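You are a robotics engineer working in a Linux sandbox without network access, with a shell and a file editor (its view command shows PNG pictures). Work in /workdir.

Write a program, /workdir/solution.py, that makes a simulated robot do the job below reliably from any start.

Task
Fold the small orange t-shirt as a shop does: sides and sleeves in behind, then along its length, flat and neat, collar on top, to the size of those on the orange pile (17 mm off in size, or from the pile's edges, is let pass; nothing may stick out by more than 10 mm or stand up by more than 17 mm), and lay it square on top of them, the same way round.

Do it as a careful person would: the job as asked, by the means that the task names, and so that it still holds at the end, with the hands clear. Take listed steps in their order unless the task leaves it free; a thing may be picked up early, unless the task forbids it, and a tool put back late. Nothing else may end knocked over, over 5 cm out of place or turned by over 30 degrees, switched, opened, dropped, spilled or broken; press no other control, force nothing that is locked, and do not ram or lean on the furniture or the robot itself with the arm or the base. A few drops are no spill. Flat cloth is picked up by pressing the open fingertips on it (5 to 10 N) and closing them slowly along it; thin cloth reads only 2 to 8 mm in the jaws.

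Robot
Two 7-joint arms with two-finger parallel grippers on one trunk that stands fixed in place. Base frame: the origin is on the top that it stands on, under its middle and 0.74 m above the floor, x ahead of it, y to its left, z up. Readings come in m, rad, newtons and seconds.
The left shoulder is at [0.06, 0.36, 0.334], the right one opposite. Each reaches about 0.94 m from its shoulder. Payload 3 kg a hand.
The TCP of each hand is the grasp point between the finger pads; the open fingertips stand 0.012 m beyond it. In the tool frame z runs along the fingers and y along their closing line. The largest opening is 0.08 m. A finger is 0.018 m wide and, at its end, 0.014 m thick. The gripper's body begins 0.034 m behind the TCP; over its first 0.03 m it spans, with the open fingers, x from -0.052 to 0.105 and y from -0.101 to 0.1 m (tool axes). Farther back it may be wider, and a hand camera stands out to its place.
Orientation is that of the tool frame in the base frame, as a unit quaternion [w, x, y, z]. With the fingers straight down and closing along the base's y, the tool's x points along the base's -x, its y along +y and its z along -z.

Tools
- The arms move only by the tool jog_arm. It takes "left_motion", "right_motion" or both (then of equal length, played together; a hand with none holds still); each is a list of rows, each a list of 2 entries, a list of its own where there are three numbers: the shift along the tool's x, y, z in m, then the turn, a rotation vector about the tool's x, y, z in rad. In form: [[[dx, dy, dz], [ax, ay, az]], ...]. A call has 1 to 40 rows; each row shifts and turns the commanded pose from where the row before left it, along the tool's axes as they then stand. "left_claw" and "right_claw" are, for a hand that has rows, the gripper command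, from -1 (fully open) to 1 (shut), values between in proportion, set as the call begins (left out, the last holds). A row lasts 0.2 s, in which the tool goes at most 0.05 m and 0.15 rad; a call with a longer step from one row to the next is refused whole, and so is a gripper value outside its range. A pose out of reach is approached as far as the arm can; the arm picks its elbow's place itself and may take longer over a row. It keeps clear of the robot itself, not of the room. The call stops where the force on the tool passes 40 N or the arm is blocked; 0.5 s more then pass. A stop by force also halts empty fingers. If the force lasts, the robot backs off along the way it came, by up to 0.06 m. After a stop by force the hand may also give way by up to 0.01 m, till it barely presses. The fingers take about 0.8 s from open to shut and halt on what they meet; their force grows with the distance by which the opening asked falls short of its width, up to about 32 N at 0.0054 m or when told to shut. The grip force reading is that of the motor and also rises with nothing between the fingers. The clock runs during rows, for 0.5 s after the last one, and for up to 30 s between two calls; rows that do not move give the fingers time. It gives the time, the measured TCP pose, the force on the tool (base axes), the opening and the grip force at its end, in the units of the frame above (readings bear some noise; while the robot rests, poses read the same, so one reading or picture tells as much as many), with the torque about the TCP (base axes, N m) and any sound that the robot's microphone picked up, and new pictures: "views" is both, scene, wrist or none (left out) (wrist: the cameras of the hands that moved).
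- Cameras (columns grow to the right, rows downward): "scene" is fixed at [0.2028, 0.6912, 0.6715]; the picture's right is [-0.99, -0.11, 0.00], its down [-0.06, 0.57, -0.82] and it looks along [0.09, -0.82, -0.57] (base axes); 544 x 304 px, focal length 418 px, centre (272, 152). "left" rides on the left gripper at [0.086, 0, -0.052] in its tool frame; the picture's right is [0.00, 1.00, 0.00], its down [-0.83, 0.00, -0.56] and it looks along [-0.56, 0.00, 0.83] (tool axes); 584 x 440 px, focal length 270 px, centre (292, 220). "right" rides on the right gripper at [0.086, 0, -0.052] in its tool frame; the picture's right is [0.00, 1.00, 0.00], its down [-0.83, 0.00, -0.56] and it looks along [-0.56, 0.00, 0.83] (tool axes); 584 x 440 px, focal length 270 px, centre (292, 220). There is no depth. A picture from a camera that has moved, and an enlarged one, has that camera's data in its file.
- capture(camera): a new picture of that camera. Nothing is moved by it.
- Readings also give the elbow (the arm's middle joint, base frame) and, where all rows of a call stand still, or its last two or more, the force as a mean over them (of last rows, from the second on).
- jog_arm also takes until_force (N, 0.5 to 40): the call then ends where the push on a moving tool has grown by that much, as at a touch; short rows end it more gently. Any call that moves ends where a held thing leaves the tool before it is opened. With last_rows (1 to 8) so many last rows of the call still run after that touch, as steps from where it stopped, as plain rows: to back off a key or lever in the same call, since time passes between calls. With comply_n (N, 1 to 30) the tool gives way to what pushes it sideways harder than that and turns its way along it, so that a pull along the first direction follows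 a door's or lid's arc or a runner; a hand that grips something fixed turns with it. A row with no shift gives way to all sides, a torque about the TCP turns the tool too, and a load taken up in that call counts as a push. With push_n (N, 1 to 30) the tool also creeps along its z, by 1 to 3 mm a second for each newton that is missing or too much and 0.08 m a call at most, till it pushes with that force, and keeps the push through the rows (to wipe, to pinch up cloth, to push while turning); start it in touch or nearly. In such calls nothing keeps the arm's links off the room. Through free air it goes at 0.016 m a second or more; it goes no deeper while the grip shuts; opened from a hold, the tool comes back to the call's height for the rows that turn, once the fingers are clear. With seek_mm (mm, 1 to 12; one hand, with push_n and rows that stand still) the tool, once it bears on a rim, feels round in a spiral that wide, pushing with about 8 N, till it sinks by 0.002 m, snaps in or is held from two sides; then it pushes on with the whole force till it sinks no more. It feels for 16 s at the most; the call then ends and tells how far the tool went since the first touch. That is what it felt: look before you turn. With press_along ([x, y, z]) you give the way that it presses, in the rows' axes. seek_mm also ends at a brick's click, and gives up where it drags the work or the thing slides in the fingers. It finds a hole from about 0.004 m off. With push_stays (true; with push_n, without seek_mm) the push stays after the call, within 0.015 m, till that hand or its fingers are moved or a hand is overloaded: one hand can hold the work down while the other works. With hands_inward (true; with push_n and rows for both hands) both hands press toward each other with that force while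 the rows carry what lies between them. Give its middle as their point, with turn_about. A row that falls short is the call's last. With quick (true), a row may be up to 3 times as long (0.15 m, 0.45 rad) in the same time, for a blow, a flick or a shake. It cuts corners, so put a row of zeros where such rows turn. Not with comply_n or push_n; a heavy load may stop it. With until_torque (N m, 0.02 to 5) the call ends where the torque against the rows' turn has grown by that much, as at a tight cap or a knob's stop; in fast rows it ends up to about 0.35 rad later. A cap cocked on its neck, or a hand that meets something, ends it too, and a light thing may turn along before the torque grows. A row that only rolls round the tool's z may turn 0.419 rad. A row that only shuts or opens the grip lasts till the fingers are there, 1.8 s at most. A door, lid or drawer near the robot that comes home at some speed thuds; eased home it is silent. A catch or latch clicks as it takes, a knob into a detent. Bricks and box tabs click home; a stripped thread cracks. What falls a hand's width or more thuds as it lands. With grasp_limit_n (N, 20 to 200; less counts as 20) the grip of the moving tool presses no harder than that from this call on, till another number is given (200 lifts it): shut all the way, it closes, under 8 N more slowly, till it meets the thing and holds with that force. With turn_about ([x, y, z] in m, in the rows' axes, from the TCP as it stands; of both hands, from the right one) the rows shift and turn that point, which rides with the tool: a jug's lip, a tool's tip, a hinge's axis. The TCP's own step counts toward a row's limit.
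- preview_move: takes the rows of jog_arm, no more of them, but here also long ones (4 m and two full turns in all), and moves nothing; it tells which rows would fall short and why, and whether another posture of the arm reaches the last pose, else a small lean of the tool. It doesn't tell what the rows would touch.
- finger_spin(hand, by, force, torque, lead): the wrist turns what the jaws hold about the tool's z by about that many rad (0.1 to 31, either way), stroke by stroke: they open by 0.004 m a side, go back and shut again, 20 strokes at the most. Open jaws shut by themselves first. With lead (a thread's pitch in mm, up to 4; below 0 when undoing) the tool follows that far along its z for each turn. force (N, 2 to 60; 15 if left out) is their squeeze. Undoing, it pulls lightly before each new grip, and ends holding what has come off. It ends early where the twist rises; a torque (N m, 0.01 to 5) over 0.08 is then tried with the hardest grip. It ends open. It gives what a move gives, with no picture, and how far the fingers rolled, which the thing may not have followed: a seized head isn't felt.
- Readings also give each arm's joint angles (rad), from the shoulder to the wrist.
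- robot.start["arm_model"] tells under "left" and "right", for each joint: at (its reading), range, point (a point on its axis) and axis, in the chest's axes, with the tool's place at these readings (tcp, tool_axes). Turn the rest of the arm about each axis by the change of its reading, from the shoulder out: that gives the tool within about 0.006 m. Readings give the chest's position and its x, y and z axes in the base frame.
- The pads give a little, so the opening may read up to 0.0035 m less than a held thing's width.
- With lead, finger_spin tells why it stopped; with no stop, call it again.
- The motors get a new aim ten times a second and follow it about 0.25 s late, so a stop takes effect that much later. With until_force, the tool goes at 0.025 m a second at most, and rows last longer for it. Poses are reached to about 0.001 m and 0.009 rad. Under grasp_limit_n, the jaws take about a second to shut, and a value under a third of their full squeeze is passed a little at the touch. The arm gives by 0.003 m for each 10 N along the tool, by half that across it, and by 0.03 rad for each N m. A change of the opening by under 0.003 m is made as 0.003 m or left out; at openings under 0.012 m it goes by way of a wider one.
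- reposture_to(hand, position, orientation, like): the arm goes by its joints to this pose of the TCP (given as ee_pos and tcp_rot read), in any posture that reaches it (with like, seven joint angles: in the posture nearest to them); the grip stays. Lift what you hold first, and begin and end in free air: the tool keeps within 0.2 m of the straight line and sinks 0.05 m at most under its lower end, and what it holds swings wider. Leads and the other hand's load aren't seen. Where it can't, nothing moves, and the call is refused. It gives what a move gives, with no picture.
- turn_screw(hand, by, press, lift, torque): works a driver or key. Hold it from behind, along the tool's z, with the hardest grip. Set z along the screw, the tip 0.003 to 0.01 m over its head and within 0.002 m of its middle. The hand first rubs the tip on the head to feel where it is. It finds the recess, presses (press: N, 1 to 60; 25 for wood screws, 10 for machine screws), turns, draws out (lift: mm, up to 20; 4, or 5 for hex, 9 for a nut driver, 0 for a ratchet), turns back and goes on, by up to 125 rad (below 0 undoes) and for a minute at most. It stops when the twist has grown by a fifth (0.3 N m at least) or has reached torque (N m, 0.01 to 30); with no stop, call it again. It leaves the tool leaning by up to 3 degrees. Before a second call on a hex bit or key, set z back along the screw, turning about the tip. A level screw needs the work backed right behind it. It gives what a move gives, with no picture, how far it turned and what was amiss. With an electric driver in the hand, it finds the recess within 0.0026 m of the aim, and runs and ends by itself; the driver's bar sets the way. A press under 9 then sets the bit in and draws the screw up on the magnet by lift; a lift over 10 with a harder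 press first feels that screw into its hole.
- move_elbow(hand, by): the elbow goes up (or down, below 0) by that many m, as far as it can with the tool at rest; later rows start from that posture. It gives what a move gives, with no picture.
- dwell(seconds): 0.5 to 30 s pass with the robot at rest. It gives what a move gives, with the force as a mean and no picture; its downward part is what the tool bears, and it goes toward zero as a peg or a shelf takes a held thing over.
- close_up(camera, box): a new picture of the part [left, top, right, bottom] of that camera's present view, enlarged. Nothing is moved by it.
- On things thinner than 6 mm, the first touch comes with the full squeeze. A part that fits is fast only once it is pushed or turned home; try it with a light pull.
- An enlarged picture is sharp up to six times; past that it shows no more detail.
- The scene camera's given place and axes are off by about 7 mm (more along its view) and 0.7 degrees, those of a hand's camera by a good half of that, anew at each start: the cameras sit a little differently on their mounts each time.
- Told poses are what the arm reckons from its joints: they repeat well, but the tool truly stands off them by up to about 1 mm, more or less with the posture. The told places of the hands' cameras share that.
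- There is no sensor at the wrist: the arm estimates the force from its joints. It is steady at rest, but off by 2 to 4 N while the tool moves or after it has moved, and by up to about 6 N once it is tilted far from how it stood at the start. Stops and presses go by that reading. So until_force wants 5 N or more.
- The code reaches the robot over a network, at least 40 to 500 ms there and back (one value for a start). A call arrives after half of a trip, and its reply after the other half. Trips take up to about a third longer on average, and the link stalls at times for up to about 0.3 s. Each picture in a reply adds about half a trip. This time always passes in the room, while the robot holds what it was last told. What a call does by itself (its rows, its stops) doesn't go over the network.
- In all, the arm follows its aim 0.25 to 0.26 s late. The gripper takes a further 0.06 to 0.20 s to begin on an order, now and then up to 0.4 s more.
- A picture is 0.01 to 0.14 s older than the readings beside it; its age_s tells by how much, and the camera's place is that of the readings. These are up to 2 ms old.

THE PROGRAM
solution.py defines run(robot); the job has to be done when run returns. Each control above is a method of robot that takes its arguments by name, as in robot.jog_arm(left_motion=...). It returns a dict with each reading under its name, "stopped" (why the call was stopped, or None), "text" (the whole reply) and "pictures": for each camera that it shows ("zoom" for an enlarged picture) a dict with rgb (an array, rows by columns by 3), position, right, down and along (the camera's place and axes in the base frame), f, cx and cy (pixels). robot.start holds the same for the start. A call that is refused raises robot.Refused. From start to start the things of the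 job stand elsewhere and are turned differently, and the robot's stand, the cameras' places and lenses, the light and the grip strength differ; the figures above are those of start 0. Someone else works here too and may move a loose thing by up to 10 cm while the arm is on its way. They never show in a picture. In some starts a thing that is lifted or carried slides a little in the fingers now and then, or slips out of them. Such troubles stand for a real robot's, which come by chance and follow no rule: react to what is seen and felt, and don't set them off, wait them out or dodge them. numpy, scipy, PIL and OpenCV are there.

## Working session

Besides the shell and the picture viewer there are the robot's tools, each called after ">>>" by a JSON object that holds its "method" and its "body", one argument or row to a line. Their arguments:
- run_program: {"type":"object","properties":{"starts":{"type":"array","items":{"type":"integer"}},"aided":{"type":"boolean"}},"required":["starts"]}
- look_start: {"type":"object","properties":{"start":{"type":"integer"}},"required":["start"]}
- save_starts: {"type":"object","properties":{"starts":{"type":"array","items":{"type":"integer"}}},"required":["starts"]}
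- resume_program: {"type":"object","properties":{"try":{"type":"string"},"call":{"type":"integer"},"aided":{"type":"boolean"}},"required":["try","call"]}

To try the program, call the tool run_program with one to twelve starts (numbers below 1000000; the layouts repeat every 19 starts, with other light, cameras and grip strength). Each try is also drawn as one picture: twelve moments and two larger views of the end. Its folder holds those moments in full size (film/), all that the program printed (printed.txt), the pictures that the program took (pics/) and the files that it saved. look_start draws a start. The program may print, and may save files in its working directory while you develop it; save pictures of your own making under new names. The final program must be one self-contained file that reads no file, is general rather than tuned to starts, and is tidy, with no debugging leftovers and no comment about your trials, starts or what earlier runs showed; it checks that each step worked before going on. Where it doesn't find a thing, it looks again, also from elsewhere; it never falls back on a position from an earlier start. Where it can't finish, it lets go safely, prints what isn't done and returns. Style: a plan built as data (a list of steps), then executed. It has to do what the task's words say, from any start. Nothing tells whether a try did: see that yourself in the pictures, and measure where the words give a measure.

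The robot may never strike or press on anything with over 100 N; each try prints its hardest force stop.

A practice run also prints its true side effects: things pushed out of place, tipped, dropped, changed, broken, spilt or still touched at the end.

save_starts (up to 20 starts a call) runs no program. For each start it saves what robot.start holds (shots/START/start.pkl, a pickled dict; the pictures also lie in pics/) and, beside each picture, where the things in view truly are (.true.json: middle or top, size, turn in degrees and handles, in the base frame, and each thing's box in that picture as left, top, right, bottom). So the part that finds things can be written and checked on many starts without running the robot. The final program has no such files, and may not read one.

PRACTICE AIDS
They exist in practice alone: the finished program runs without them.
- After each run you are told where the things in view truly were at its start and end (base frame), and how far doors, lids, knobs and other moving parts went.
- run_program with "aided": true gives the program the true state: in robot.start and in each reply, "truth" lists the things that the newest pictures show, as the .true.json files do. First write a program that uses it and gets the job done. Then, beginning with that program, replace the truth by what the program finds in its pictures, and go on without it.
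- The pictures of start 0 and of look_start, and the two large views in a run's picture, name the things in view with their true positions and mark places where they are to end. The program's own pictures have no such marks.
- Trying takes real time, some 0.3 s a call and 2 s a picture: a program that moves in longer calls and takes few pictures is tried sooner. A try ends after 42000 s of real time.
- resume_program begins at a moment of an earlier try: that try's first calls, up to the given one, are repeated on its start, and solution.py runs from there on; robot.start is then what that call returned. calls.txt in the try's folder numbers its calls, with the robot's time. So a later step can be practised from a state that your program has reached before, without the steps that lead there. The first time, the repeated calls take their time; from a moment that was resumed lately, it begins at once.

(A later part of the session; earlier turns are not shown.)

```bash
cd /workdir; cat src/a_core.py
```

```text
"""Fold a t-shirt as a shop does and lay it on the pile of folded ones.

Positions are in the table frame: the base frame turned so that x runs along the working
mat, away from the robot, and y across it, away from the table's open edge. Lengths are in
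metres and angles in degrees. The job is the list PLAN at the end of the file.
"""
from collections import namedtuple
from contextlib import suppress

import cv2
import numpy as np
from scipy import ndimage
from scipy.spatial.transform import Rotation
from scipy.stats import theilslopes

LEFT, RIGHT = "left", "right"
HANDS = (LEFT, RIGHT)
UP = np.array([0.0, 0.0, 1.0])
STILL = [[0.0, 0.0, 0.0], [0.0, 0.0, 0.0]]


class Setback(Exception):
    """A step did not work."""


class Miss(Setback):
    """A pinch got no cloth and was let go on the spot, so that the step can be tried again."""


# ---------------------------------------------------------------- geometry

def point(x, y, z=0.0):
    return np.array([x, y, z], float)


def level(p, z=0.0):
    return point(p[0], p[1], z)


def span(v):
    return float(np.hypot(v[0], v[1]))


def heading(angle):
    return point(np.cos(np.radians(angle)), np.sin(np.radians(angle)))


def bearing(v):
    return float(np.degrees(np.arctan2(v[1], v[0])))


def wrap(angle, period=360.0):
    return (angle + period / 2) % period - period / 2


def turn(axis, angle):
    return Rotation.from_rotvec(np.radians(angle) * np.asarray(axis, float)).as_matrix()


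def facing(yaw, pitch=0.0):
    """Fingers down, closing across `yaw`; with `pitch` they point forward along it."""
    return turn(UP, yaw) @ turn((0, -1, 0), pitch) @ np.diag([-1.0, 1.0, -1.0])


def leaning(rotation, toward, angle):
    """The same hand with its wrist tipped toward a horizontal direction."""
    return turn(np.cross(UP, toward), angle) @ rotation


def yaw_of(rotation):
    return bearing(rotation[:, 1]) - 90.0


def closing_yaw(direction, near):
    """Of the two yaws that close the fingers along a direction, the one next to `near`."""
    return near + wrap(bearing(direction) - 90 - near, 180)


class Frame:
    """A place on the table with a direction `along` and one `across`, to its right."""

    def __init__(self, origin, angle):
        self.origin, self.angle = level(origin), angle
        self.along, self.across = heading(angle), heading(angle - 90)

    def at(self, along, across, z=0.0):
        return self.origin + along * self.along + across * self.across + z * UP

    def local(self, points):
        offset = np.asarray(points)[..., :2] - self.origin[:2]
        return offset @ self.along[:2], offset @ self.across[:2]

    def turned(self, angle):
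        return Frame(self.origin, self.angle + angle)

    def toward(self, other, part):
        """A frame part of the way to another."""
        return Frame(self.origin + part * (other.origin - self.origin),
                     self.angle + part * wrap(other.angle - self.angle))


def abreast(frame, along, z, half, roll=0.0, leans=(0.0, 0.0)):
    """Both hands side by side, `half` off a frame's axis, closing along it, wrists leaning apart."""
    return {hand: (frame.at(along, side * half, z),
                   leaning(facing(frame.angle + 90 * side, lean), frame.along, roll))
            for hand, side, lean in zip(HANDS, (1, -1), leans)}


# ---------------------------------------------------------------- the arms

def jog_rows(track):
    """The steps between poses, each in the axes of the tool as it then stands."""
    return [[(tool.T @ (goal - position)).round(6).tolist(),
             Rotation.from_matrix(tool.T @ aim).as_rotvec().round(6).tolist()]
            for (position, tool), (goal, aim) in zip(track, track[1:])]


class Arm:
    """Kinematics of one arm in the base frame, to choose postures with the elbow up."""

    def __init__(self, model, chest):
        self.rest = np.array(model["at"])
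        self.low, self.high = np.array(model["range"]).T
        self.points = np.array(model["point"]) + chest
        self.axes = np.array(model["axis"], float)
        self.axes /= np.linalg.norm(self.axes, axis=1)[:, None]
        self.tcp = np.array(model["tcp"]) + chest
        self.tool = Rotation.from_matrix(np.array(model["tool_axes"]).T).as_matrix()
        self.shoulder = self.points[0]

    def forward(self, joints):
        turns = Rotation.from_rotvec(self.axes * (joints - self.rest)[:, None]).as_matrix()
        rotation, shift, points, axes = np.eye(3), np.zeros(3), [], []
        for step, pivot, axis in zip(turns, self.points, self.axes):
            points.append(rotation @ pivot + shift)
            axes.append(rotation @ axis)
            shift = shift + rotation @ (pivot - step @ pivot)
            rotation = rotation @ step
        return rotation @ self.tcp + shift, rotation @ self.tool, np.array(points), np.array(axes)

    def posture(self, position, rotation):
        """Joint angles for a pose with the upper arm untwisted, or None where it is out of reach."""
        azimuth = np.radians(bearing(position - self.shoulder))
        free = [0, 1, 3, 4, 5, 6]
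        for wrist in (-0.8, -2.6, 1.0):
            joints = np.array([-azimuth, 0.2, 0.0, 2.2, 0.0, 0.6, wrist])
            for _ in range(60):
                tcp, tool, points, axes = self.forward(joints)
                error = np.r_[position - tcp, Rotation.from_matrix(rotation @ tool.T).as_rotvec()]
                if np.abs(error).max() < 5e-4:
                    return joints
                jacobian = np.vstack([np.cross(axes, tcp - points).T, axes.T])[:, free]
                step = jacobian.T @ np.linalg.solve(jacobian @ jacobian.T + 1e-5 * np.eye(6), error)
                joints[free] += step * 0.4 / max(np.abs(step).max(), 0.4)
                joints = np.clip(joints, self.low + 0.04, self.high - 0.04)
        return None


class Rig:
    """The robot, commanded in the table frame."""

    WRIST = 0.207                        # behind the TCP
    WRIST_REACH = (0.325, 0.76)          # from the shoulder
    CAMERA = point(0.086, 0.0, -0.052)   # in the tool frame
    CAMERA_PITCH = -23.0                 # keeps the fingers out of the middle of a top view
    NO_CLOTH = 0.0006                    # an opening under this
    SHUT = 0.016                         # ... and that of fingers shut on cloth
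    SWING = 6                            # rows in which the hanging shirt swings to and fro

    def __init__(self, robot, table_angle):
        self.robot, self.now = robot, dict(robot.start)
        self.axes = turn(UP, table_angle)
        self.holding = set()
        self.camera_error = {hand: np.zeros(3) for hand in HANDS}   # in the tool frame
        chest = np.array(self.now["chest position"])
        self.arms = {hand: Arm(self.now["arm_model"][hand], chest) for hand in HANDS}

    def call(self, tool, **arguments):
        try:
            reply = getattr(self.robot, tool)(**arguments)
        except self.robot.Refused as refusal:
            raise Setback(f"{tool} was refused: {refusal}") from refusal
        self.now.update(reply)
        return reply

    def position(self, hand):
        return self.axes.T @ np.array(self.now[hand + "_ee_pos"])

    def rotation(self, hand):
        return self.axes.T @ Rotation.from_quat(np.roll(self.now[hand + "_tcp_rot"], -1)).as_matrix()

    def shoulder(self, hand):
        return self.axes.T @ self.arms[hand].shoulder

    def reaches(self, hand, position, rotation):
        reach = np.linalg.norm(position - self.WRIST * rotation[:, 2] - self.shoulder(hand))
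        return self.WRIST_REACH[0] <= reach <= self.WRIST_REACH[1]

    def within_reach(self, hand, position, rotation, axis=None):
        """The rotation, tipped as little as needed (about an axis) to keep the wrist in the arm's range."""
        angles = range(-60, 40, 3) if axis is None else range(-36, 37, 3)
        if axis is None:
            axis = heading(bearing(position - self.shoulder(hand)) + 90)
        for angle in sorted(angles, key=abs):
            if self.reaches(hand, position, turn(axis, angle) @ rotation):
                return turn(axis, angle) @ rotation
        return rotation

    def tracks(self, paths, step, calm):
        """The hands' poses row by row, in time with each other, from where they are through their paths.

        With `calm` the way is averaged over one swing of the hanging shirt, which keeps it from swinging.
        """
        tracks = {hand: [(self.position(hand), self.rotation(hand))] for hand in paths}
        for goals in zip(*paths.values()):
            legs = {}
            for hand, (goal, aim) in zip(paths, goals):
                position, rotation = tracks[hand][-1]
                aim = rotation if aim is None else self.within_reach(hand, goal, aim)
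                legs[hand] = position, rotation, goal - position, Rotation.from_matrix(rotation.T @ aim).as_rotvec()
            count = 1 + int(max(max(np.linalg.norm(shift) / step, np.linalg.norm(twist) / 0.14)
                                for _, _, shift, twist in legs.values()))
            for hand, (position, rotation, shift, twist) in legs.items():
                tracks[hand] += [(position + part * shift, rotation @ Rotation.from_rotvec(part * twist).as_matrix())
                                 for part in np.arange(1, count + 1) / count]
        if calm:
            for hand, track in tracks.items():
                positions, rotations = zip(*track[:1] * (self.SWING // 2), *track, *track[-1:] * (self.SWING // 2))
                positions = ndimage.uniform_filter1d(positions, self.SWING, axis=0, mode="nearest")
                tracks[hand] = list(zip(positions, rotations))
        return tracks

    def move(self, paths, step=0.045, opening=None, rest=0, calm=False, stalls=2, **touch):
        """Go through {hand: [(position, rotation or None), ...]}; True if ended by a touch.

        Where an arm stalls on the way, the elbows are raised and the rest of the way is tried again.
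        """
        tracks = {hand: track + track[-1:] * rest for hand, track in self.tracks(paths, step, calm).items()}
        claws = {} if opening is None else {hand + "_claw": max(1 - opening / 0.04, -1) for hand in paths}
        for first in range(0, len(next(iter(tracks.values()))) - 1, 40):
            parts = {hand: track[first:first + 41] for hand, track in tracks.items()}
            motions = {hand + "_motion": jog_rows(part) for hand, part in parts.items()}
            stopped = self.call("jog_arm", **motions, **claws, **touch)["stopped"]
            self.check_grips()
            if stopped and touch:
                return True
            if stopped:
                raise Setback(f"the arm was stopped: {stopped}")
            distances = np.max([[np.linalg.norm(position - self.position(hand)) for position, _ in part]
                                for hand, part in parts.items()], axis=0)
            if distances[-1] > 0.025 and not touch:
                if not (stalls and [hand for hand in paths if self.raise_elbow(hand)]):
                    raise Setback("a hand did not get to its place")
                onward = first + distances.argmin() + 1
                return self.move({hand: track[onward:] for hand, track in tracks.items()}, 0.049, stalls=stalls - 1)
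        return False

    def follow(self, stations, **options):
        """Go through [{hand: (position, rotation)}, ...]."""
        return self.move({hand: [poses[hand] for poses in stations] for hand in stations[0]}, **options)

    def shift(self, shifts, **options):
        """Move hands by a list of offsets from where they are, without turning them."""
        paths = {hand: [(self.position(hand) + offset, None) for offset in offsets]
                 for hand, offsets in shifts.items()}
        return self.move(paths, **options)

    def travel(self, hand, position, rotation):
        """Take a hand through free air to a pose, with the elbow up if there is a way."""
        rotation = self.within_reach(hand, position, rotation)
        place, tool = self.axes @ position, self.axes @ rotation
        joints = self.arms[hand].posture(place, tool)
        orientation = np.roll(Rotation.from_matrix(tool).as_quat(), 1)
        like = {} if joints is None else {"like": joints.tolist()}
        try:
            reply = self.call("reposture_to", hand=hand, position=place.tolist(),
                              orientation=orientation.tolist(), **like)
        except Setback:
            self.move({hand: [(position, rotation)]})
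            return
        if reply["stopped"]:
            raise Setback(f"the arm was stopped: {reply['stopped']}")

    def raise_elbow(self, hand):
        """Bring an elbow back over its arm; True if it had sagged to the side."""
        _, lift, twist = self.now[hand + "_joint angles"][:3]
        sagged = abs(np.sin(lift) * np.sin(twist)) > 0.2
        if sagged:
            self.call("move_elbow", hand=hand, by=0.15)
        return sagged

    def approach(self, poses):
        for hand, (position, rotation) in poses.items():
            self.travel(hand, position, rotation)

    def check_grips(self):
        lost = {hand for hand in self.holding if self.now[hand + "_grip_width"] < self.NO_CLOTH}
        self.holding -= lost
        if lost:
            raise Setback(f"no cloth in the {' and '.join(sorted(lost))} hand")

    def press(self, hands, force, shut=False, rows=2):
        """Push the fingertips down on what is just below them; where thick cloth stops them, once more."""
        claws = {hand + "_claw": 1 for hand in hands if shut}
        for _ in range(2):
            reply = self.call("jog_arm", **{hand + "_motion": [STILL] * rows for hand in hands}, **claws, push_n=force)
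            if not reply["stopped"] or shut and all(self.now[hand + "_grip_width"] < self.SHUT for hand in hands):
                return
        raise Setback(f"the arm was stopped: {reply['stopped']}")

    def reopen(self, hands, opening):
        """Open the fingers where they are, rising first so that a leaning one stays off the table."""
        self.shift({hand: [0.006 * UP] for hand in hands})
        self.shift({hand: [0 * UP] for hand in hands}, opening=opening, rest=1)

    def stand_on(self, grips, opening, force=6, rows=2):
        """Press open fingertips on the cloth at {hand: (place, rotation)}, both equally low."""
        above = {}
        for hand, (place, rotation) in grips.items():
            rotation = self.within_reach(hand, place, rotation, axis=rotation[:, 1])
            if not self.reaches(hand, place, rotation):
                raise Setback(f"the {hand} hand can't get to the cloth")
            above[hand] = [(place + 0.07 * UP, rotation)]
        self.move(above, opening=opening)
        self.move({hand: [(place + 0.019 * UP, None)] for hand, (place, _) in grips.items()}, step=0.02)
        self.press(grips, force, rows=rows)

    def take_hold(self, hands):
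        """Check that the shut fingers hold cloth; if those of one hand don't, all let go again."""
        if not all(self.NO_CLOTH < self.now[hand + "_grip_width"] < self.SHUT for hand in hands):
            self.reopen(hands, 0.036)
            self.rise(hands)
            raise Miss("the fingers did not get hold of the cloth")
        self.holding |= set(hands)

    def pinch(self, grips, opening=0.04, force=6, rows=2, enough=NO_CLOTH):
        """A hand that does not get enough cloth between its fingers pinches once more, wider and harder."""
        self.stand_on(grips, opening, force, rows)
        self.press(grips, force, shut=True)
        short = [hand for hand in grips if self.now[hand + "_grip_width"] < enough]
        if short:
            self.reopen(short, opening + 0.008)
            self.press(short, 10, rows=rows)
            self.press(short, 10, shut=True)
        self.take_hold(grips)

    def pinch_corner(self, hand, tip, way, yaw):
        """Pinch a corner that points along `way`; on thick cloth, tip the outer finger down."""
        self.stand_on({hand: (tip - 0.007 * way, facing(yaw))}, 0.036)
        if self.position(hand)[2] > 0.0172:
            outward = 0.003 if self.position(hand)[2] < 0.0194 else 0.008
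            place = self.position(hand) + outward * way + 0.002 * UP
            self.move({hand: [(place, leaning(self.rotation(hand), way, 9))]})
            self.press([hand], 8)
        self.press([hand], 8, shut=True)
        self.take_hold([hand])

    def release(self, ways, opening=0.026):
        """Open a little, slip off the cloth's edge by {hand: offset} and rise."""
        self.holding -= set(ways)
        self.shift({hand: [0 * UP] for hand in ways}, opening=opening, rest=1)
        with suppress(Setback):
            self.shift({hand: [way] for hand, way in ways.items()}, step=0.03)
        self.rise(ways)

    def rise(self, hands):
        """Take empty hands up from the cloth, and then open them fully."""
        self.shift({hand: [0.06 * UP] for hand in hands}, step=0.03)
        self.shift({hand: [0.06 * UP + self.clearance(hand)] for hand in hands}, opening=0.08)

    def clearance(self, hand):
        """The step that takes a hand clear of the other one."""
        away = 2 * self.position(hand) - self.position(LEFT) - self.position(RIGHT)
        return max(0.11 - span(away) / 2, 0) * heading(bearing(away))

    def look(self, hand, centre, half, height, yaw, slant=0.0):
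        """A picture of `half` to either side of `centre`, from `height` and `slant` off the vertical."""
        camera = level(centre, height) - height * np.tan(np.radians(slant)) * heading(yaw)
        wide = min(270 * half / height, 292)
        high = min(0.85 * wide, 168)
        box = [292 - wide, 168 - high, 292 + wide, 168 + high]
        return self.picture(hand, camera, facing(yaw, self.CAMERA_PITCH + slant), box)

    def picture(self, hand, camera, rotation, box):
        """Bring a hand's camera to a place and take a part of its view."""
        self.travel(hand, camera - rotation @ self.CAMERA, rotation)
        reply = self.call("close_up", camera=hand, box=[int(side) for side in box])
        picture = Picture(reply["pictures"]["zoom"], self.axes)
        picture.position += self.rotation(hand) @ self.camera_error[hand]
        return picture
```

View /workdir/runs/059_start119/film.png

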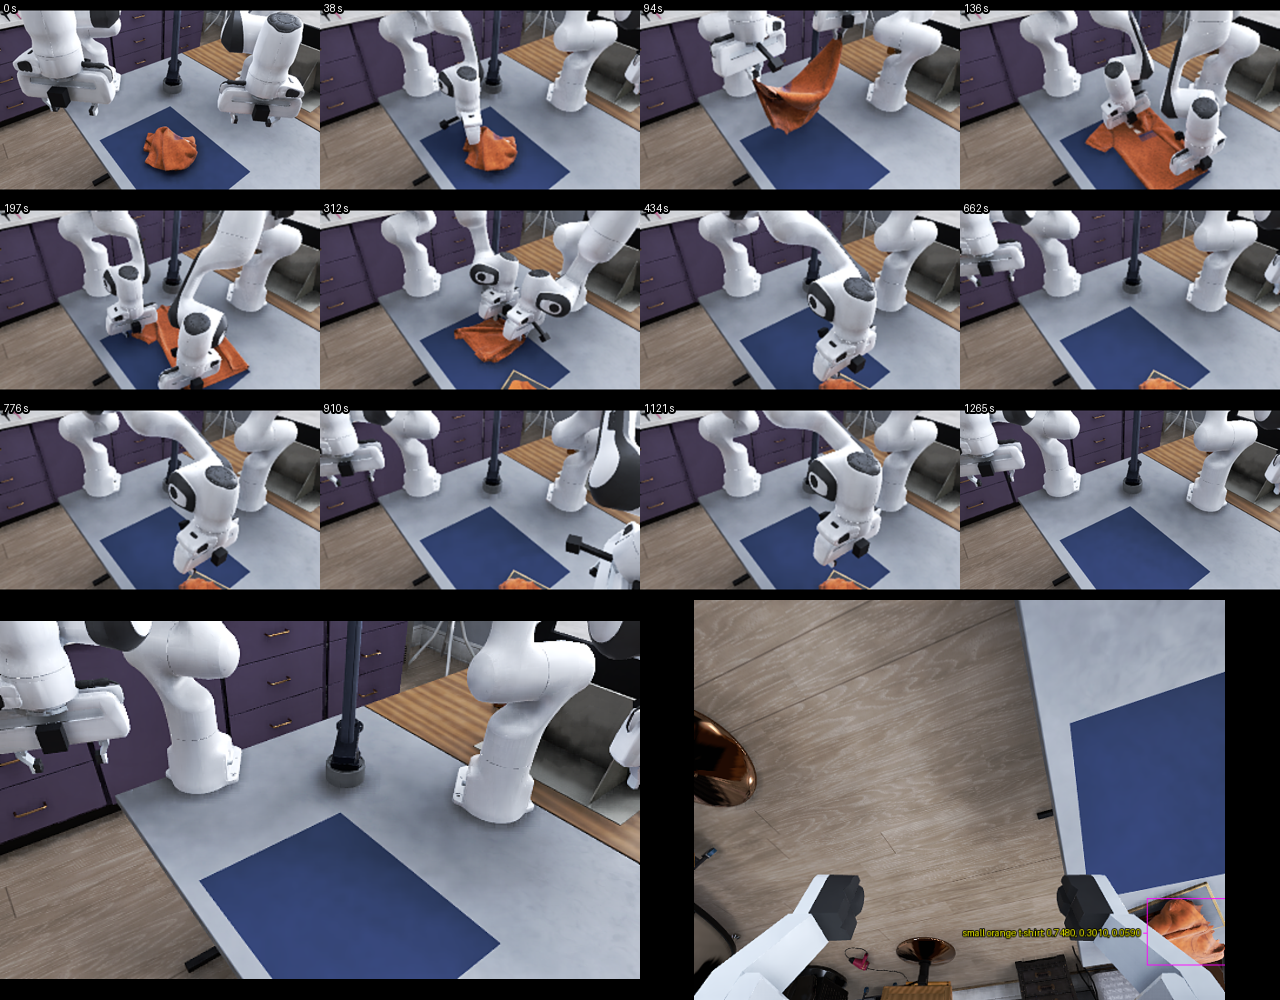

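```bash
cd /workdir; cat src/b_vision.py
```

```text
# ---------------------------------------------------------------- seeing

GRID = 0.002                 # of the top views
PILE_TOP = 0.048
PILE_RIM = 0.032             # height of the pile's outline
LAID_RIM = 0.060             # ... and of that of a shirt on it
CUFF = 0.089                 # length of a sleeve's end

Pile = namedtuple("Pile", "frame length width picture")  # frame: its middle, toward the collars
Edge = namedtuple("Edge", "offset slope wobble")         # a straight side in a frame
Cuff = namedtuple("Cuff", "tip way side")                # its edge runs to the left (1) or right (-1) of `way`
Laid = namedtuple("Laid", "ends sides summit face_up")   # overhangs, those of the sides with their places along


def disc(radius):
    size = 2 * int(round(radius / GRID)) + 1
    return cv2.getStructuringElement(cv2.MORPH_ELLIPSE, (size, size))


def opened(mask, radius):
    return cv2.morphologyEx(mask.astype(np.uint8), cv2.MORPH_OPEN, disc(radius)) > 0


def closed(mask, radius):
    return cv2.morphologyEx(mask.astype(np.uint8), cv2.MORPH_CLOSE, disc(radius),
                            borderType=cv2.BORDER_CONSTANT, borderValue=0) > 0


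def patches(mask, least_area):
    """The connected parts of a mask, the largest first."""
    labels, _ = ndimage.label(mask)
    areas = np.bincount(labels.ravel())[1:] * GRID ** 2
    return [labels == index + 1 for index in np.argsort(-areas) if areas[index] >= least_area]


class Picture:
    """A camera picture with its camera's place in the table frame."""

    def __init__(self, data, axes):
        self.rgb = cv2.GaussianBlur(data["rgb"], (0, 0), 0.7)
        self.focal, self.centre = data["f"], np.array([data["cx"], data["cy"]])
        self.position = axes.T @ np.array(data["position"])
        self.basis = axes.T @ np.array([data["right"], data["down"], data["along"]]).T

    def pixels(self, points):
        seen = (points - self.position) @ self.basis
        return self.centre + self.focal * seen[..., :2] / np.maximum(seen[..., 2:], 1e-3)


class View:
    """A picture redrawn on a grid of points in space, with its colours sorted."""

    def __init__(self, picture, points):
        self.picture, self.points = picture, points
        pixels = (picture.pixels(points) - 0.5).astype(np.float32)
        self.rgb = cv2.remap(picture.rgb, pixels[..., 0], pixels[..., 1], cv2.INTER_LINEAR)
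        self.seen = np.all((pixels >= 0) & (pixels <= np.array(picture.rgb.shape[1::-1]) - 1), -1)
        red, green, blue = np.moveaxis(self.rgb.astype(np.float32) + 3, -1, 0)
        self.blueness = (blue - red) / (blue + red)
        least_red = np.where(red > 250, 0.1, 0.19)   # overexposed orange turns yellow
        self.orange = self.seen & ((red - green) / (red + green) > least_red) & (self.blueness < -0.34)
        self.lightness = green + blue

    def print_share(self, part):
        """How much of a part of the shirt shows its print."""
        return (self.blueness[part] > -0.25).mean()

    def cloth(self):
        """Orange cloth with its print, without specks."""
        return opened(ndimage.binary_fill_holes(self.orange), 0.004)


class TopView(View):
    """The table from above, to scale at a given height."""

    def __init__(self, picture, z):
        x, y = np.meshgrid(np.arange(-0.15, 1.0, GRID), np.arange(-0.65, 0.2, GRID), indexing="ij")
        super().__init__(picture, np.stack([x, y, np.full_like(x, z)], -1))
        self.z = z

    def shows(self, place, radius):
        return self.seen[np.linalg.norm(self.points[..., :2] - place[:2], axis=-1) < radius].all()

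    def hidden_by(self, pile):
        """Where the pile appears in this view."""
        camera, mask = self.picture.position, np.zeros(self.seen.shape, np.uint8)
        corners = np.array([pile.frame.at(a * (pile.length / 2 + 0.012), b * (pile.width / 2 + 0.012), z)
                            for a in (-1, 1) for b in (-1, 1) for z in (0.006, PILE_TOP)])
        shown = camera + (corners - camera) * (self.z - camera[2]) / (corners[:, 2:] - camera[2])
        cells = ((shown - self.points[0, 0])[:, 1::-1] / GRID).astype(np.int32)
        return cv2.fillConvexPoly(mask, cv2.convexHull(cells), 1) > 0


class Shape:
    """The outline of the shirt in a top view."""

    def __init__(self, view, mask):
        self.view, self.mask = view, mask
        self.points = view.points[mask][:, :2]
        self.middle = level(self.points.mean(0))

    def tip(self, direction, allowed=None):
        """The outermost point toward a direction, and the way that the cloth points there."""
        points = self.points if allowed is None else self.points[allowed]
        reach = points @ direction[:2]
        tip = points[reach > reach.max() - 0.003].mean(0)
        around = self.points[np.linalg.norm(self.points - tip, axis=1) < 0.05]
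        return level(tip), heading(bearing(tip - around.mean(0)))

    def angle_at(self, corner):
        """The angle that the cloth fills around a corner."""
        return 360 * (np.linalg.norm(self.points - corner[:2], axis=1) < 0.05).sum() * GRID ** 2 / (np.pi * 0.05 ** 2)

    def outline(self):
        """Points of the outline at even steps of GRID, counterclockwise."""
        contours = cv2.findContours(self.mask.astype(np.uint8), cv2.RETR_EXTERNAL, cv2.CHAIN_APPROX_NONE)[0]
        columns, rows = max(contours, key=len)[:, 0].T
        points = ndimage.gaussian_filter1d(self.view.points[rows, columns, :2], 1, axis=0, mode="wrap")
        run = np.cumsum(np.linalg.norm(points - np.roll(points, 1, 0), axis=1))
        steps = np.arange(0, run[-1], GRID)
        return np.column_stack([np.interp(steps, run, values, period=run[-1]) for values in points.T])

    def round_from(self, corner, distance):
        """The point of the outline a distance on from a corner."""
        outline = self.outline()
        index = np.linalg.norm(outline - corner[:2], axis=1).argmin() + int(round(distance / GRID))
        return level(outline[index % len(outline)])

    def cuffs(self):
        """Sleeve ends, the clearest first: straight edges of a cuff's length between square corners.

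        Each is given by its upper corner, which has less cloth around it, and the way that this points.
        """
        outline, found = self.outline(), []
        for first in range(len(outline)):
            for count in range(40, 55, 2):
                run = outline[np.arange(first - 8, first + count + 9) % len(outline)]
                edge = run[8:-8]
                before, along, after = map(bearing, np.diff([run[0], edge[0], edge[-1], run[-1]], axis=0))
                turns = wrap(along - before), wrap(after - along)
                if min(turns) > 40:
                    bow = np.abs((edge - edge[0]) @ heading(along + 90)[:2]).max()
                    square = np.minimum(turns, 75).sum() - 2 * max(max(turns) - 95, 0)
                    misfit = 8000 * bow + 2000 * max(abs(span(edge[-1] - edge[0]) - CUFF) - 0.005, 0)
                    found.append((square - misfit, edge[0], edge[-1], along))
        cuffs = []
        for _, begin, end, along in sorted((cuff for cuff in found if cuff[0] > 100), key=lambda cuff: -cuff[0]):
            around = [np.linalg.norm(self.points - corner, axis=1) for corner in (begin, end)]
            upper = int((around[1] < 0.06).sum() < (around[0] < 0.06).sum())
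            way = heading(along + (-135, -45)[upper])
            tip = self.tip(way, around[upper] < 0.015)[0]
            whole = self.view.shows(begin, 0.012) and self.view.shows(end, 0.012)
            if whole and all(span(tip - other) > 0.11 for other, _, _ in cuffs):
                cuffs.append(Cuff(tip, way, 1 - 2 * upper))
        return cuffs

    def edge(self, frame, side, low, high):
        """The left (-1) or right (1) side between two distances along a frame."""
        along, across = frame.local(self.points)
        stations = np.arange(low, high, 0.005)
        slices = [across[np.abs(along - station) < 0.0025] for station in stations]
        if min(len(part) for part in slices) == 0:
            raise Setback("the shirt does not lie where it should")
        outermost = np.array([side * (side * part).max() for part in slices])
        slope, offset = theilslopes(outermost, stations, method="joint")[:2]
        return Edge(offset, slope, np.abs(outermost - offset - slope * stations).max())

    def ends(self, frame, half_width):
        """Where the cloth begins and ends along a frame, within a band around its axis."""
        along, across = frame.local(self.points)
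        slices = [along[np.abs(across - station) < 0.0025]
                  for station in np.arange(-half_width, half_width, 0.005)]
        if min(len(part) for part in slices) == 0:
            raise Setback("the shirt does not lie where it should")
        return (np.percentile([part.min() for part in slices], 35),
                np.percentile([part.max() for part in slices], 85))


def shift_between(first, second):
    """By how much the table appears shifted in one picture against another from the same place."""
    views, margin = [TopView(picture, 0.006) for picture in (first, second)], 15
    shared = cv2.erode((views[0].seen & views[1].seen).astype(np.uint8), disc(0.04))
    inner = np.s_[margin:-margin, margin:-margin]
    before, after = (np.clip(view.blueness, -0.4, 0.2) for view in views)
    misfit = cv2.matchTemplate(after, before[inner], cv2.TM_SQDIFF, mask=shared[inner].astype(np.float32))
    return GRID * (np.array(np.unravel_index(misfit.argmin(), misfit.shape)) - margin)


def find_mat(picture):
    """The turn of the mat in the table frame, y of the table's open edge beside it, and x of its end."""
    view = TopView(picture, 0.0)
    lit = view.seen & (view.lightness > 30)
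    blue = lit & (view.blueness > np.percentile(view.blueness[lit], 96) - 0.14)
    parts = patches(opened(blue, 0.008), 0.01)
    if not parts:
        raise Setback("the mat is not in view")
    points = view.points[np.any(parts, 0)][:, :2]
    angle = cv2.minAreaRect(points.astype(np.float32))[2]
    middle, rim = points[:, 0].mean(), points[:, 1].min()
    band = np.abs(view.points[:, 0, 0] - middle) < 0.1
    beyond = (view.points[0, :, 1] < rim - 0.012) & (view.points[0, :, 1] > rim - 0.08)
    profile = np.median(view.blueness[band][:, beyond], 0)
    drop = ndimage.gaussian_filter1d(profile, 1.5, order=1)
    bare = patches(opened(view.seen & (np.abs(view.blueness - profile[-6:].mean()) < 0.07), 0.008), 0.01)
    if not bare:
        raise Setback("the table is not in view")
    end = np.percentile(view.points[bare[0]][:, 0], 99.7)
    return wrap(angle, 90), float(view.points[0, beyond, 1][np.argmax(drop)]), float(end)


def find_pile(picture, angle_before=None):
    """The folded shirts: an orange rectangle with white print near its fold, or None."""
    view = TopView(picture, PILE_RIM)
    cloth = ndimage.binary_fill_holes(closed(view.orange, 0.006))
    best, most = None, 0.002
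    for core in patches(opened(cloth, 0.045), 0.015):
        mask = opened(cloth & (cv2.dilate(core.astype(np.uint8), disc(0.05)) > 0), 0.008)
        mask = max(patches(mask, 0.0), key=lambda part: (part & core).sum())
        centre, size, angle = cv2.minAreaRect(view.points[mask][:, :2].astype(np.float32))
        white = mask & ~view.orange & (view.lightness > 1.6 * np.median(view.lightness[mask]))
        boxy = mask.sum() * GRID ** 2 > 0.76 * size[0] * size[1] and max(size) < 0.29
        if boxy and white.sum() * GRID ** 2 > most:
            frame = Frame(centre, angle if size[0] > size[1] else angle + 90)
            if frame.local(view.points[white])[0].mean() > 0:
                frame = frame.turned(180)
            if angle_before is not None:
                frame = Frame(centre, angle_before + wrap(angle - angle_before, 90))
            best, most = Pile(frame, max(size), min(size), picture), white.sum() * GRID ** 2
    return best


def find_shirt(picture, pile, near=None, z=0.006):
    """The loose shirt: the largest cloth beside the pile, or the one next to a place."""
    view = TopView(picture, z)
    cloth = view.cloth()
    if pile is not None:
        cloth &= ~view.hidden_by(pile)
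    shapes = [Shape(view, part & cloth) for part in patches(closed(cloth, 0.018), 0.005)]
    shapes = [shape for shape in shapes if shape.middle[0] < 0.6 or pile is None]
    if not shapes:
        raise Setback("the shirt is not in view")
    if near is None:
        return shapes[0]
    return min(shapes, key=lambda shape: np.linalg.norm(shape.points - near[:2], axis=1).min())


def find_lowest(pictures, hand):
    """The lowest point of the shirt that hangs from a place, by two level views of it."""
    sideways, z = np.meshgrid(np.arange(-0.16, 0.16, GRID), hand[2] - np.arange(0.24, 0.55, GRID), indexing="ij")
    normals, heights = [], []
    for picture in pictures:
        side = heading(bearing(hand - picture.position) + 90)
        view = View(picture, level(hand) + sideways[..., None] * side + z[..., None] * UP)
        parts = patches(opened(closed(view.orange, 0.004), 0.004), 0.002)
        if not parts:
            raise Setback("the shirt is not seen to hang from the hand")
        points = view.points[parts[0]]
        lowest = points[points[:, 2] < points[:, 2].min() + 0.006].mean(0)
        normals.append(heading(bearing(lowest - picture.position) + 90)[:2])
        heights.append(lowest[2])
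    offsets = [normal @ picture.position[:2] for normal, picture in zip(normals, pictures)]
    return level(np.linalg.solve(normals, offsets), np.mean(heights))


def find_top(pictures, pile):
    """The inner part of the shirt on the pile, drawn at the heights where two pictures of it agree."""
    along, across = np.meshgrid(np.arange(-0.1, 0.1, GRID), np.arange(-0.084, 0.084, GRID), indexing="ij")
    ground = pile.frame.at(along[..., None], across[..., None])
    levels, misfits = np.arange(PILE_TOP, 0.11, 0.001), []
    for z in levels:
        first, second = (np.log(View(picture, ground + z * UP).lightness) for picture in pictures)
        difference = first - second
        misfits.append(cv2.GaussianBlur(np.abs(difference - cv2.GaussianBlur(difference, (0, 0), 4)), (0, 0), 3))
    height = ndimage.grey_opening(ndimage.median_filter(levels[np.argmin(misfits, axis=0)], 7), 7)
    return View(pictures[0], (ground + height[..., None] * UP)[8:-8, 8:-8])


def find_laid(pictures, pile):
    """How the shirt lies on the pile, by pictures from above the pile's left and right side."""
    outlines = [np.array(pile.frame.local(find_shirt(picture, None, pile.frame.origin, LAID_RIM).points))
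                for picture in pictures]
    ends = np.mean([(-along.min(), along.max()) for along, _ in outlines], 0) - pile.length / 2
    sides = [(along[side * across > (side * across).max() - 0.004].mean(), (side * across).max() - pile.width / 2)
             for side, (along, across) in zip((-1, 1), outlines)]
    top = find_top(pictures, pile)
    highest = ndimage.uniform_filter(top.points[..., 2], 7).argmax()
    return Laid(ends, sides, top.points.reshape(-1, 3)[highest], top.print_share(top.seen) > 0.08)
```

```bash
cd /workdir; cat dev/e23.py; echo ------; cat dev/e29.py; echo -----; cat src/z_hook.py; echo ----; cat src/t_batch.py; echo ---; cat src/mk.sh; cat dev/res.py; ls runs/059_start119/film
```

```text
# strip / packet / laid, to scale
import sys; sys.path.insert(0,'/workdir/dev'); from e20 import *
from vw import mont
def ortho(P,fr,z,a0,a1,h=0.125,g=0.001):
    ac,al=np.meshgrid(np.arange(-h,h,g),np.arange(a0,a1,g),indexing='ij')
    return View(P,fr.at(al[...,None],ac[...,None])+z*UP).rgb.copy()
rows=[]
for run in sys.argv[1:]:
    run=run.split('/')[-1]; st=state(run,'check_pile'); pile=getpile(st); ims=[]
    L=[l for l in open(f'runs/{run}/log.txt') if 'strip' in l and 'STEP' not in l][-3:]
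    frs=[[float(x) for x in re.findall(r'-?\d+\.\d*',l)] for l in L]
    P,_=pic(sorted(glob.glob(f'runs/{run}/*take_free_side.pkl'))[-1],st); ims.append(ortho(P,Frame(st['flat'][1][1],st['flat'][1][2]),0.008,-0.02,0.46))
    for name,fr,z,ln in (('fold_hem_up',frs[0],0.01,0.46),('turn_packet',frs[1],0.018,0.25),('take_fold',frs[2],0.018,0.25)):
        P,_=pic(sorted(glob.glob(f'runs/{run}/*{name}.pkl'))[-1],st); ims.append(ortho(P,Frame(fr[:3],fr[3]),z,-0.02,ln))
    fs=sorted(glob.glob(f'runs/{run}/*check_pile.pkl'))
    for f in fs[:1]:
        P,_=pic(f,st); im=ortho(P,pile.frame,0.068,-0.135,0.135)
        cv2.rectangle(im,(int(135-pile.length*500),int(125-pile.width*500)),(int(135+pile.length*500),int(125+pile.width*500)),(0,255,0),1); ims.append(im)
    row=np.hstack([im[:250] for im in ims]); cv2.putText(row,run,(3,12),0,0.45,(255,255,0)); rows.append(row)
w=min(r.shape[1] for r in rows); cv2.imwrite('/tmp/v.png',np.vstack([r[:,:w] for r in rows])[...,::-1])
------
# relief of the last pair of check pictures
import sys; sys.path.insert(0,'/workdir/dev'); from e20 import *
ims=[]
for run in sys.argv[1:]:
    run=run.split('/')[-1]
    try: st=state(run,'check_pile')
    except IndexError: continue
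    pile=getpile(st); fs=sorted(glob.glob(f'runs/{run}/*check_pile.pkl'))[-2:]
    Ps=[pic(f,st) for f in fs]; top=find_top([p for p,_ in Ps],pile); z=top.points[...,2]
    t=Ps[0][1]['truth']; t=t['things'] if isinstance(t,dict) else t; x=[x for x in t if x['name'].startswith('small')][0]
    print(run,'true top %.3f'%x['top_z'],'seen p10/50/75/90/99',np.percentile(z,[10,50,75,90,99]))
    h=cv2.applyColorMap(np.clip((z.T-0.05)/0.045*255,0,255).astype(np.uint8),cv2.COLORMAP_JET)
    im=cv2.resize(np.vstack([top.rgb.transpose(1,0,2)[...,::-1],h]),None,fx=3,fy=3); cv2.putText(im,run[9:],(3,14),0,0.5,(255,255,0)); ims.append(im)
while len(ims)%6: ims.append(ims[0]*0)
cv2.imwrite('/tmp/v.png',np.vstack([np.hstack(ims[i:i+6]) for i in range(0,len(ims),6)]))
-----


# ================================================================ DEVELOPMENT HOOK
import pickle, time, traceback, builtins
np.set_printoptions(precision=3, suppress=True, linewidth=200)
DBG = dict(n=0, calls=0, step='', t0=time.time())
def log(*a):
    with open('log.txt', 'a') as f: builtins.print(*a, file=f)
def print(*a): log('PRINT', *a)
def _truth(rig):
    t = rig.now.get('truth') or []
    return t['things'] if isinstance(t, dict) else t
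def _shirt(rig):
    for x in _truth(rig):
        if x['name'].startswith('small'):
            return 'open %.2f top %.3f corners %s' % (x['lies_open'], x['top_z'], str(np.array(x['own_corners'] + [x['neck']]) @ rig.axes).replace('\n', ''))
_call = Rig.call
def call(self, tool, **a):
    r = _call(self, tool, **a); DBG['calls'] += 1
    with open('poses.txt', 'a') as f: builtins.print(DBG['calls'], DBG['step'], tool, *[x for h in HANDS for x in (h[0].upper(), self.position(h), np.array(self.now[h + '_joint angles']).round(2), 'w', self.now[h + '_grip_width'], 'F', np.array(self.now[h + '_wrist_force']))], file=f)
    notes = [l for l in r['text'].split('\n') if 'out of reach' in l or 'stopped' in l]
    if tool == 'move_elbow': log('   elbow', DBG['calls'], np.array(self.now[a['hand'] + '_joint angles']).round(2))
    if notes: log('   note', DBG['calls'], tool, notes)
    if tool == 'jog_arm' and ('push_n' in a and any(k.endswith('claw') for k in a) or 'until_force' in a):
        log('   touch', DBG['calls'], *[(h[0], self.position(h), self.now[h + '_grip_width'], self.now[h + '_wrist_force']) for h in HANDS if h + '_motion' in a], 'gap %.3f' % span(self.position(LEFT) - self.position(RIGHT)))
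    if tool == 'close_up':
        DBG['n'] += 1; name = '%02d_%s' % (DBG['n'], DBG['step'])
        pickle.dump(dict(pic=r['pictures']['zoom'], truth=r.get('truth'), axes=self.axes, hands={h: self.position(h) for h in HANDS}), open(name + '.pkl', 'wb'))
        log('   pic', name, _shirt(self))
    return r
Rig.call = call
_stand = Rig.stand_on
def stand_on(self, grips, *a):
    _stand(self, grips, *a); log('   pinch', {h[0]: (p, round(wrap(yaw_of(R))), 'z%.4f' % self.position(h)[2]) for h, (p, R) in grips.items()})
Rig.stand_on = stand_on
_read_flat = read_flat
def read_flat(job, shirt):
    f = _read_flat(job, shirt); log('   flat', f.frame.origin, round(f.frame.angle, 1), f.hem_corner, f.sleeve_tip, 'len %.3f' % np.diff(shirt.ends(f.frame, 0.06))[0], 'seam', np.array(shirt.edge(f.frame, -1, 0.05, 0.18)), f.fault); return f
_read_strip = read_strip
def read_strip(*a):
    f = _read_strip(*a); log('   strip', f[0].origin, round(f[0].angle, 1), np.array(f[1:])); return f
_find_laid = find_laid
def find_laid(pictures, pile):
    f = _find_laid(pictures, pile); log('   laid', f.ends, np.array(f.sides).ravel(), 'summit', np.array(pile.frame.local(f.summit)), f.summit[2].round(3), 'up', f.face_up, 'pile', pile.frame.origin, round(pile.frame.angle), np.array(pile[1:3])); return f
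_find_lowest = find_lowest
def find_lowest(pictures, hand):
    f = _find_lowest(pictures, hand); log('   lowest', f - hand, round(bearing(f - hand))); return f
_see_corner = see_corner
def see_corner(job, hand, *a):
    f = _see_corner(job, hand, *a); log('   corner', f.tip, round(bearing(f.way)), 'angle', round(f.angle), 'cuff', f.is_cuff, 'span %.3f' % span(f.tip - job.rig.position(HANDS[hand == LEFT])), 'yaw', round(job.drawing_yaw)); return f
_shift_between = shift_between
def shift_between(*a):
    f = _shift_between(*a); log('   shift', f); return f
def snap(job, name, cam='scene', box=None):
    DBG['n'] += 1; rig = job.rig
    r = _call(rig, 'capture', camera=cam) if box is None else _call(rig, 'close_up', camera=cam, box=box); DBG['calls'] += 1
    pickle.dump(dict(pic=next(iter(r['pictures'].values())), truth=r.get('truth'), axes=rig.axes), open('%02d_%s.pkl' % (DBG['n'], name), 'wb')); log('   snap', name, _shirt(rig))
def side_view(job):
    R = facing(20, 35); cam = level(job.pile.frame.origin, 0.16) - 0.27 * heading(20)
    try: job.park(LEFT); job.rig.travel(RIGHT, cam - R @ Rig.CAMERA, R); snap(job, 'side', RIGHT, [120, 90, 464, 350]); job.park(RIGHT)
    except Setback as e: log('   side view failed', e)
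def _state(job):
    def enc(v):
        if isinstance(v, Picture): return None
        if isinstance(v, Frame): return ('Frame', v.origin.tolist(), v.angle)
        if isinstance(v, tuple) and hasattr(v, '_fields'): return (type(v).__name__,) + tuple(enc(x) for x in v)
        return v.tolist() if isinstance(v, (np.ndarray, np.generic)) else v
    return {**{k: enc(v) for k, v in vars(job).items() if k != 'rig'}, 'holding': sorted(job.rig.holding), 'cam': {h: e.tolist() for h, e in job.rig.camera_error.items()}}
def _wrap(fn):
    def go(job):
        DBG['step'] = fn.__name__; rig = job.rig
        if RESUME and not DBG.get('resumed'):
            if fn.__name__ != RESUME[1]: return None
            DBG['resumed'] = True; DBG['calls'] = RESUME[0]
            def dec(v):
                if isinstance(v, tuple) and v[0] == 'Frame': return Frame(v[1], v[2])
                if isinstance(v, tuple): return globals()[v[0]](*(list(map(dec, v[1:])) + [None])[:len(globals()[v[0]]._fields)])
                return np.array(v) if isinstance(v, list) else v
            st = dict(RESUME[2]); rig.holding = set(st.pop('holding')); rig.camera_error.update({h: np.array(e) for h, e in st.pop('cam', {}).items()})
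            for k, v in st.items(): setattr(job, k, dec(v))
        log('STEP', fn.__name__, 'call', DBG['calls'], 't=%.0f' % rig.now['time_s'], 'real %.0f' % (time.time() - DBG['t0']), *[(h[0], rig.now[h + '_grip_width']) for h in sorted(rig.holding)])
        with open('states.txt', 'a') as f: builtins.print(DBG['calls'], fn.__name__, _state(job), file=f)
        if fn.__name__ in STOP_AT or time.time() - DBG['t0'] > REAL_LIMIT or (rig.now['time_s'] > SIM_LIMIT and fn.__name__ in ('pick_up', 'hang_up', 'take_shoulder')): raise StopIteration
        if fn.__name__ == 'return_board' and job.packet is not None: side_view(job)
        return fn(job)
    go.__name__ = fn.__name__
    return go
STOP_AT, REAL_LIMIT, SIM_LIMIT, RESUME = (), 1e9, 1e9, None
_W = {s.action: _wrap(s.action) for s in PLAN}
for _f, _g in _W.items(): globals()[_f.__name__] = _g
PLAN = [Step(s.name, _W[s.action], _W[s.again_from]) for s in PLAN]
_run = run
def run(robot):
    if RESUME: robot.start['arm_model'] = AM
    try: _run(robot)
    except StopIteration: log('STOPPED')
    except Exception: log(traceback.format_exc()); raise
    log('END real %.0f' % (time.time() - DBG['t0']))
----

_let_go = let_go
def let_go(job):
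    snap(job, 'fail')
    if job.rig.now['time_s'] > 330: raise StopIteration
    _let_go(job)
def take_off(job):
    side_view(job); raise StopIteration
_see_laid = see_laid
def see_laid(job):
    if job.tidyings == 0:
        side_view(job)
        R = facing(-90, 40); cam = level(job.pile.frame.origin, 0.15) - 0.25 * heading(-90)
        try: job.rig.travel(LEFT, cam - R @ Rig.CAMERA, R); snap(job, 'end', LEFT, [120, 90, 464, 350])
        except Setback as e: log('   end view failed', e)
    return _see_laid(job)
SIM_LIMIT = 380
---
#!/bin/bash
cd /workdir/src; cat a_core.py b_vision.py c_job.py "$@" > ../solution.py
"usage: res.py run_dir call [stop_step ...]  -> dev build that resumes at that call"
import sys,os,subprocess
d,call=sys.argv[1],sys.argv[2]
line=[l for l in open(f'/workdir/runs/{d}/states.txt') if l.split()[0]==call.split(':')[0] and (':' not in call or l.split()[1]==call.split(':')[1])][-1]
n,step,state=line.strip().split(' ',2)
state=state.replace('np.float64','float').replace('np.float32','float')
open('/tmp/res_tail.py','w').write('\n'+open('/workdir/dev/am.py').read()+f'\nRESUME=({n},{step!r},{state})\nSTOP_AT={tuple(sys.argv[3:])!r}\n')
subprocess.run(['/workdir/src/mk.sh','z_hook.py',*os.environ.get('X','').split(),'/tmp/res_tail.py']); print(n,step)
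00_0s.png
01_38s.png
02_94s.png
03_136s.png
04_197s.png
05_312s.png
06_434s.png
07_662s.png
08_776s.png
09_910s.png
10_1121s.png
11_1265s.png
```

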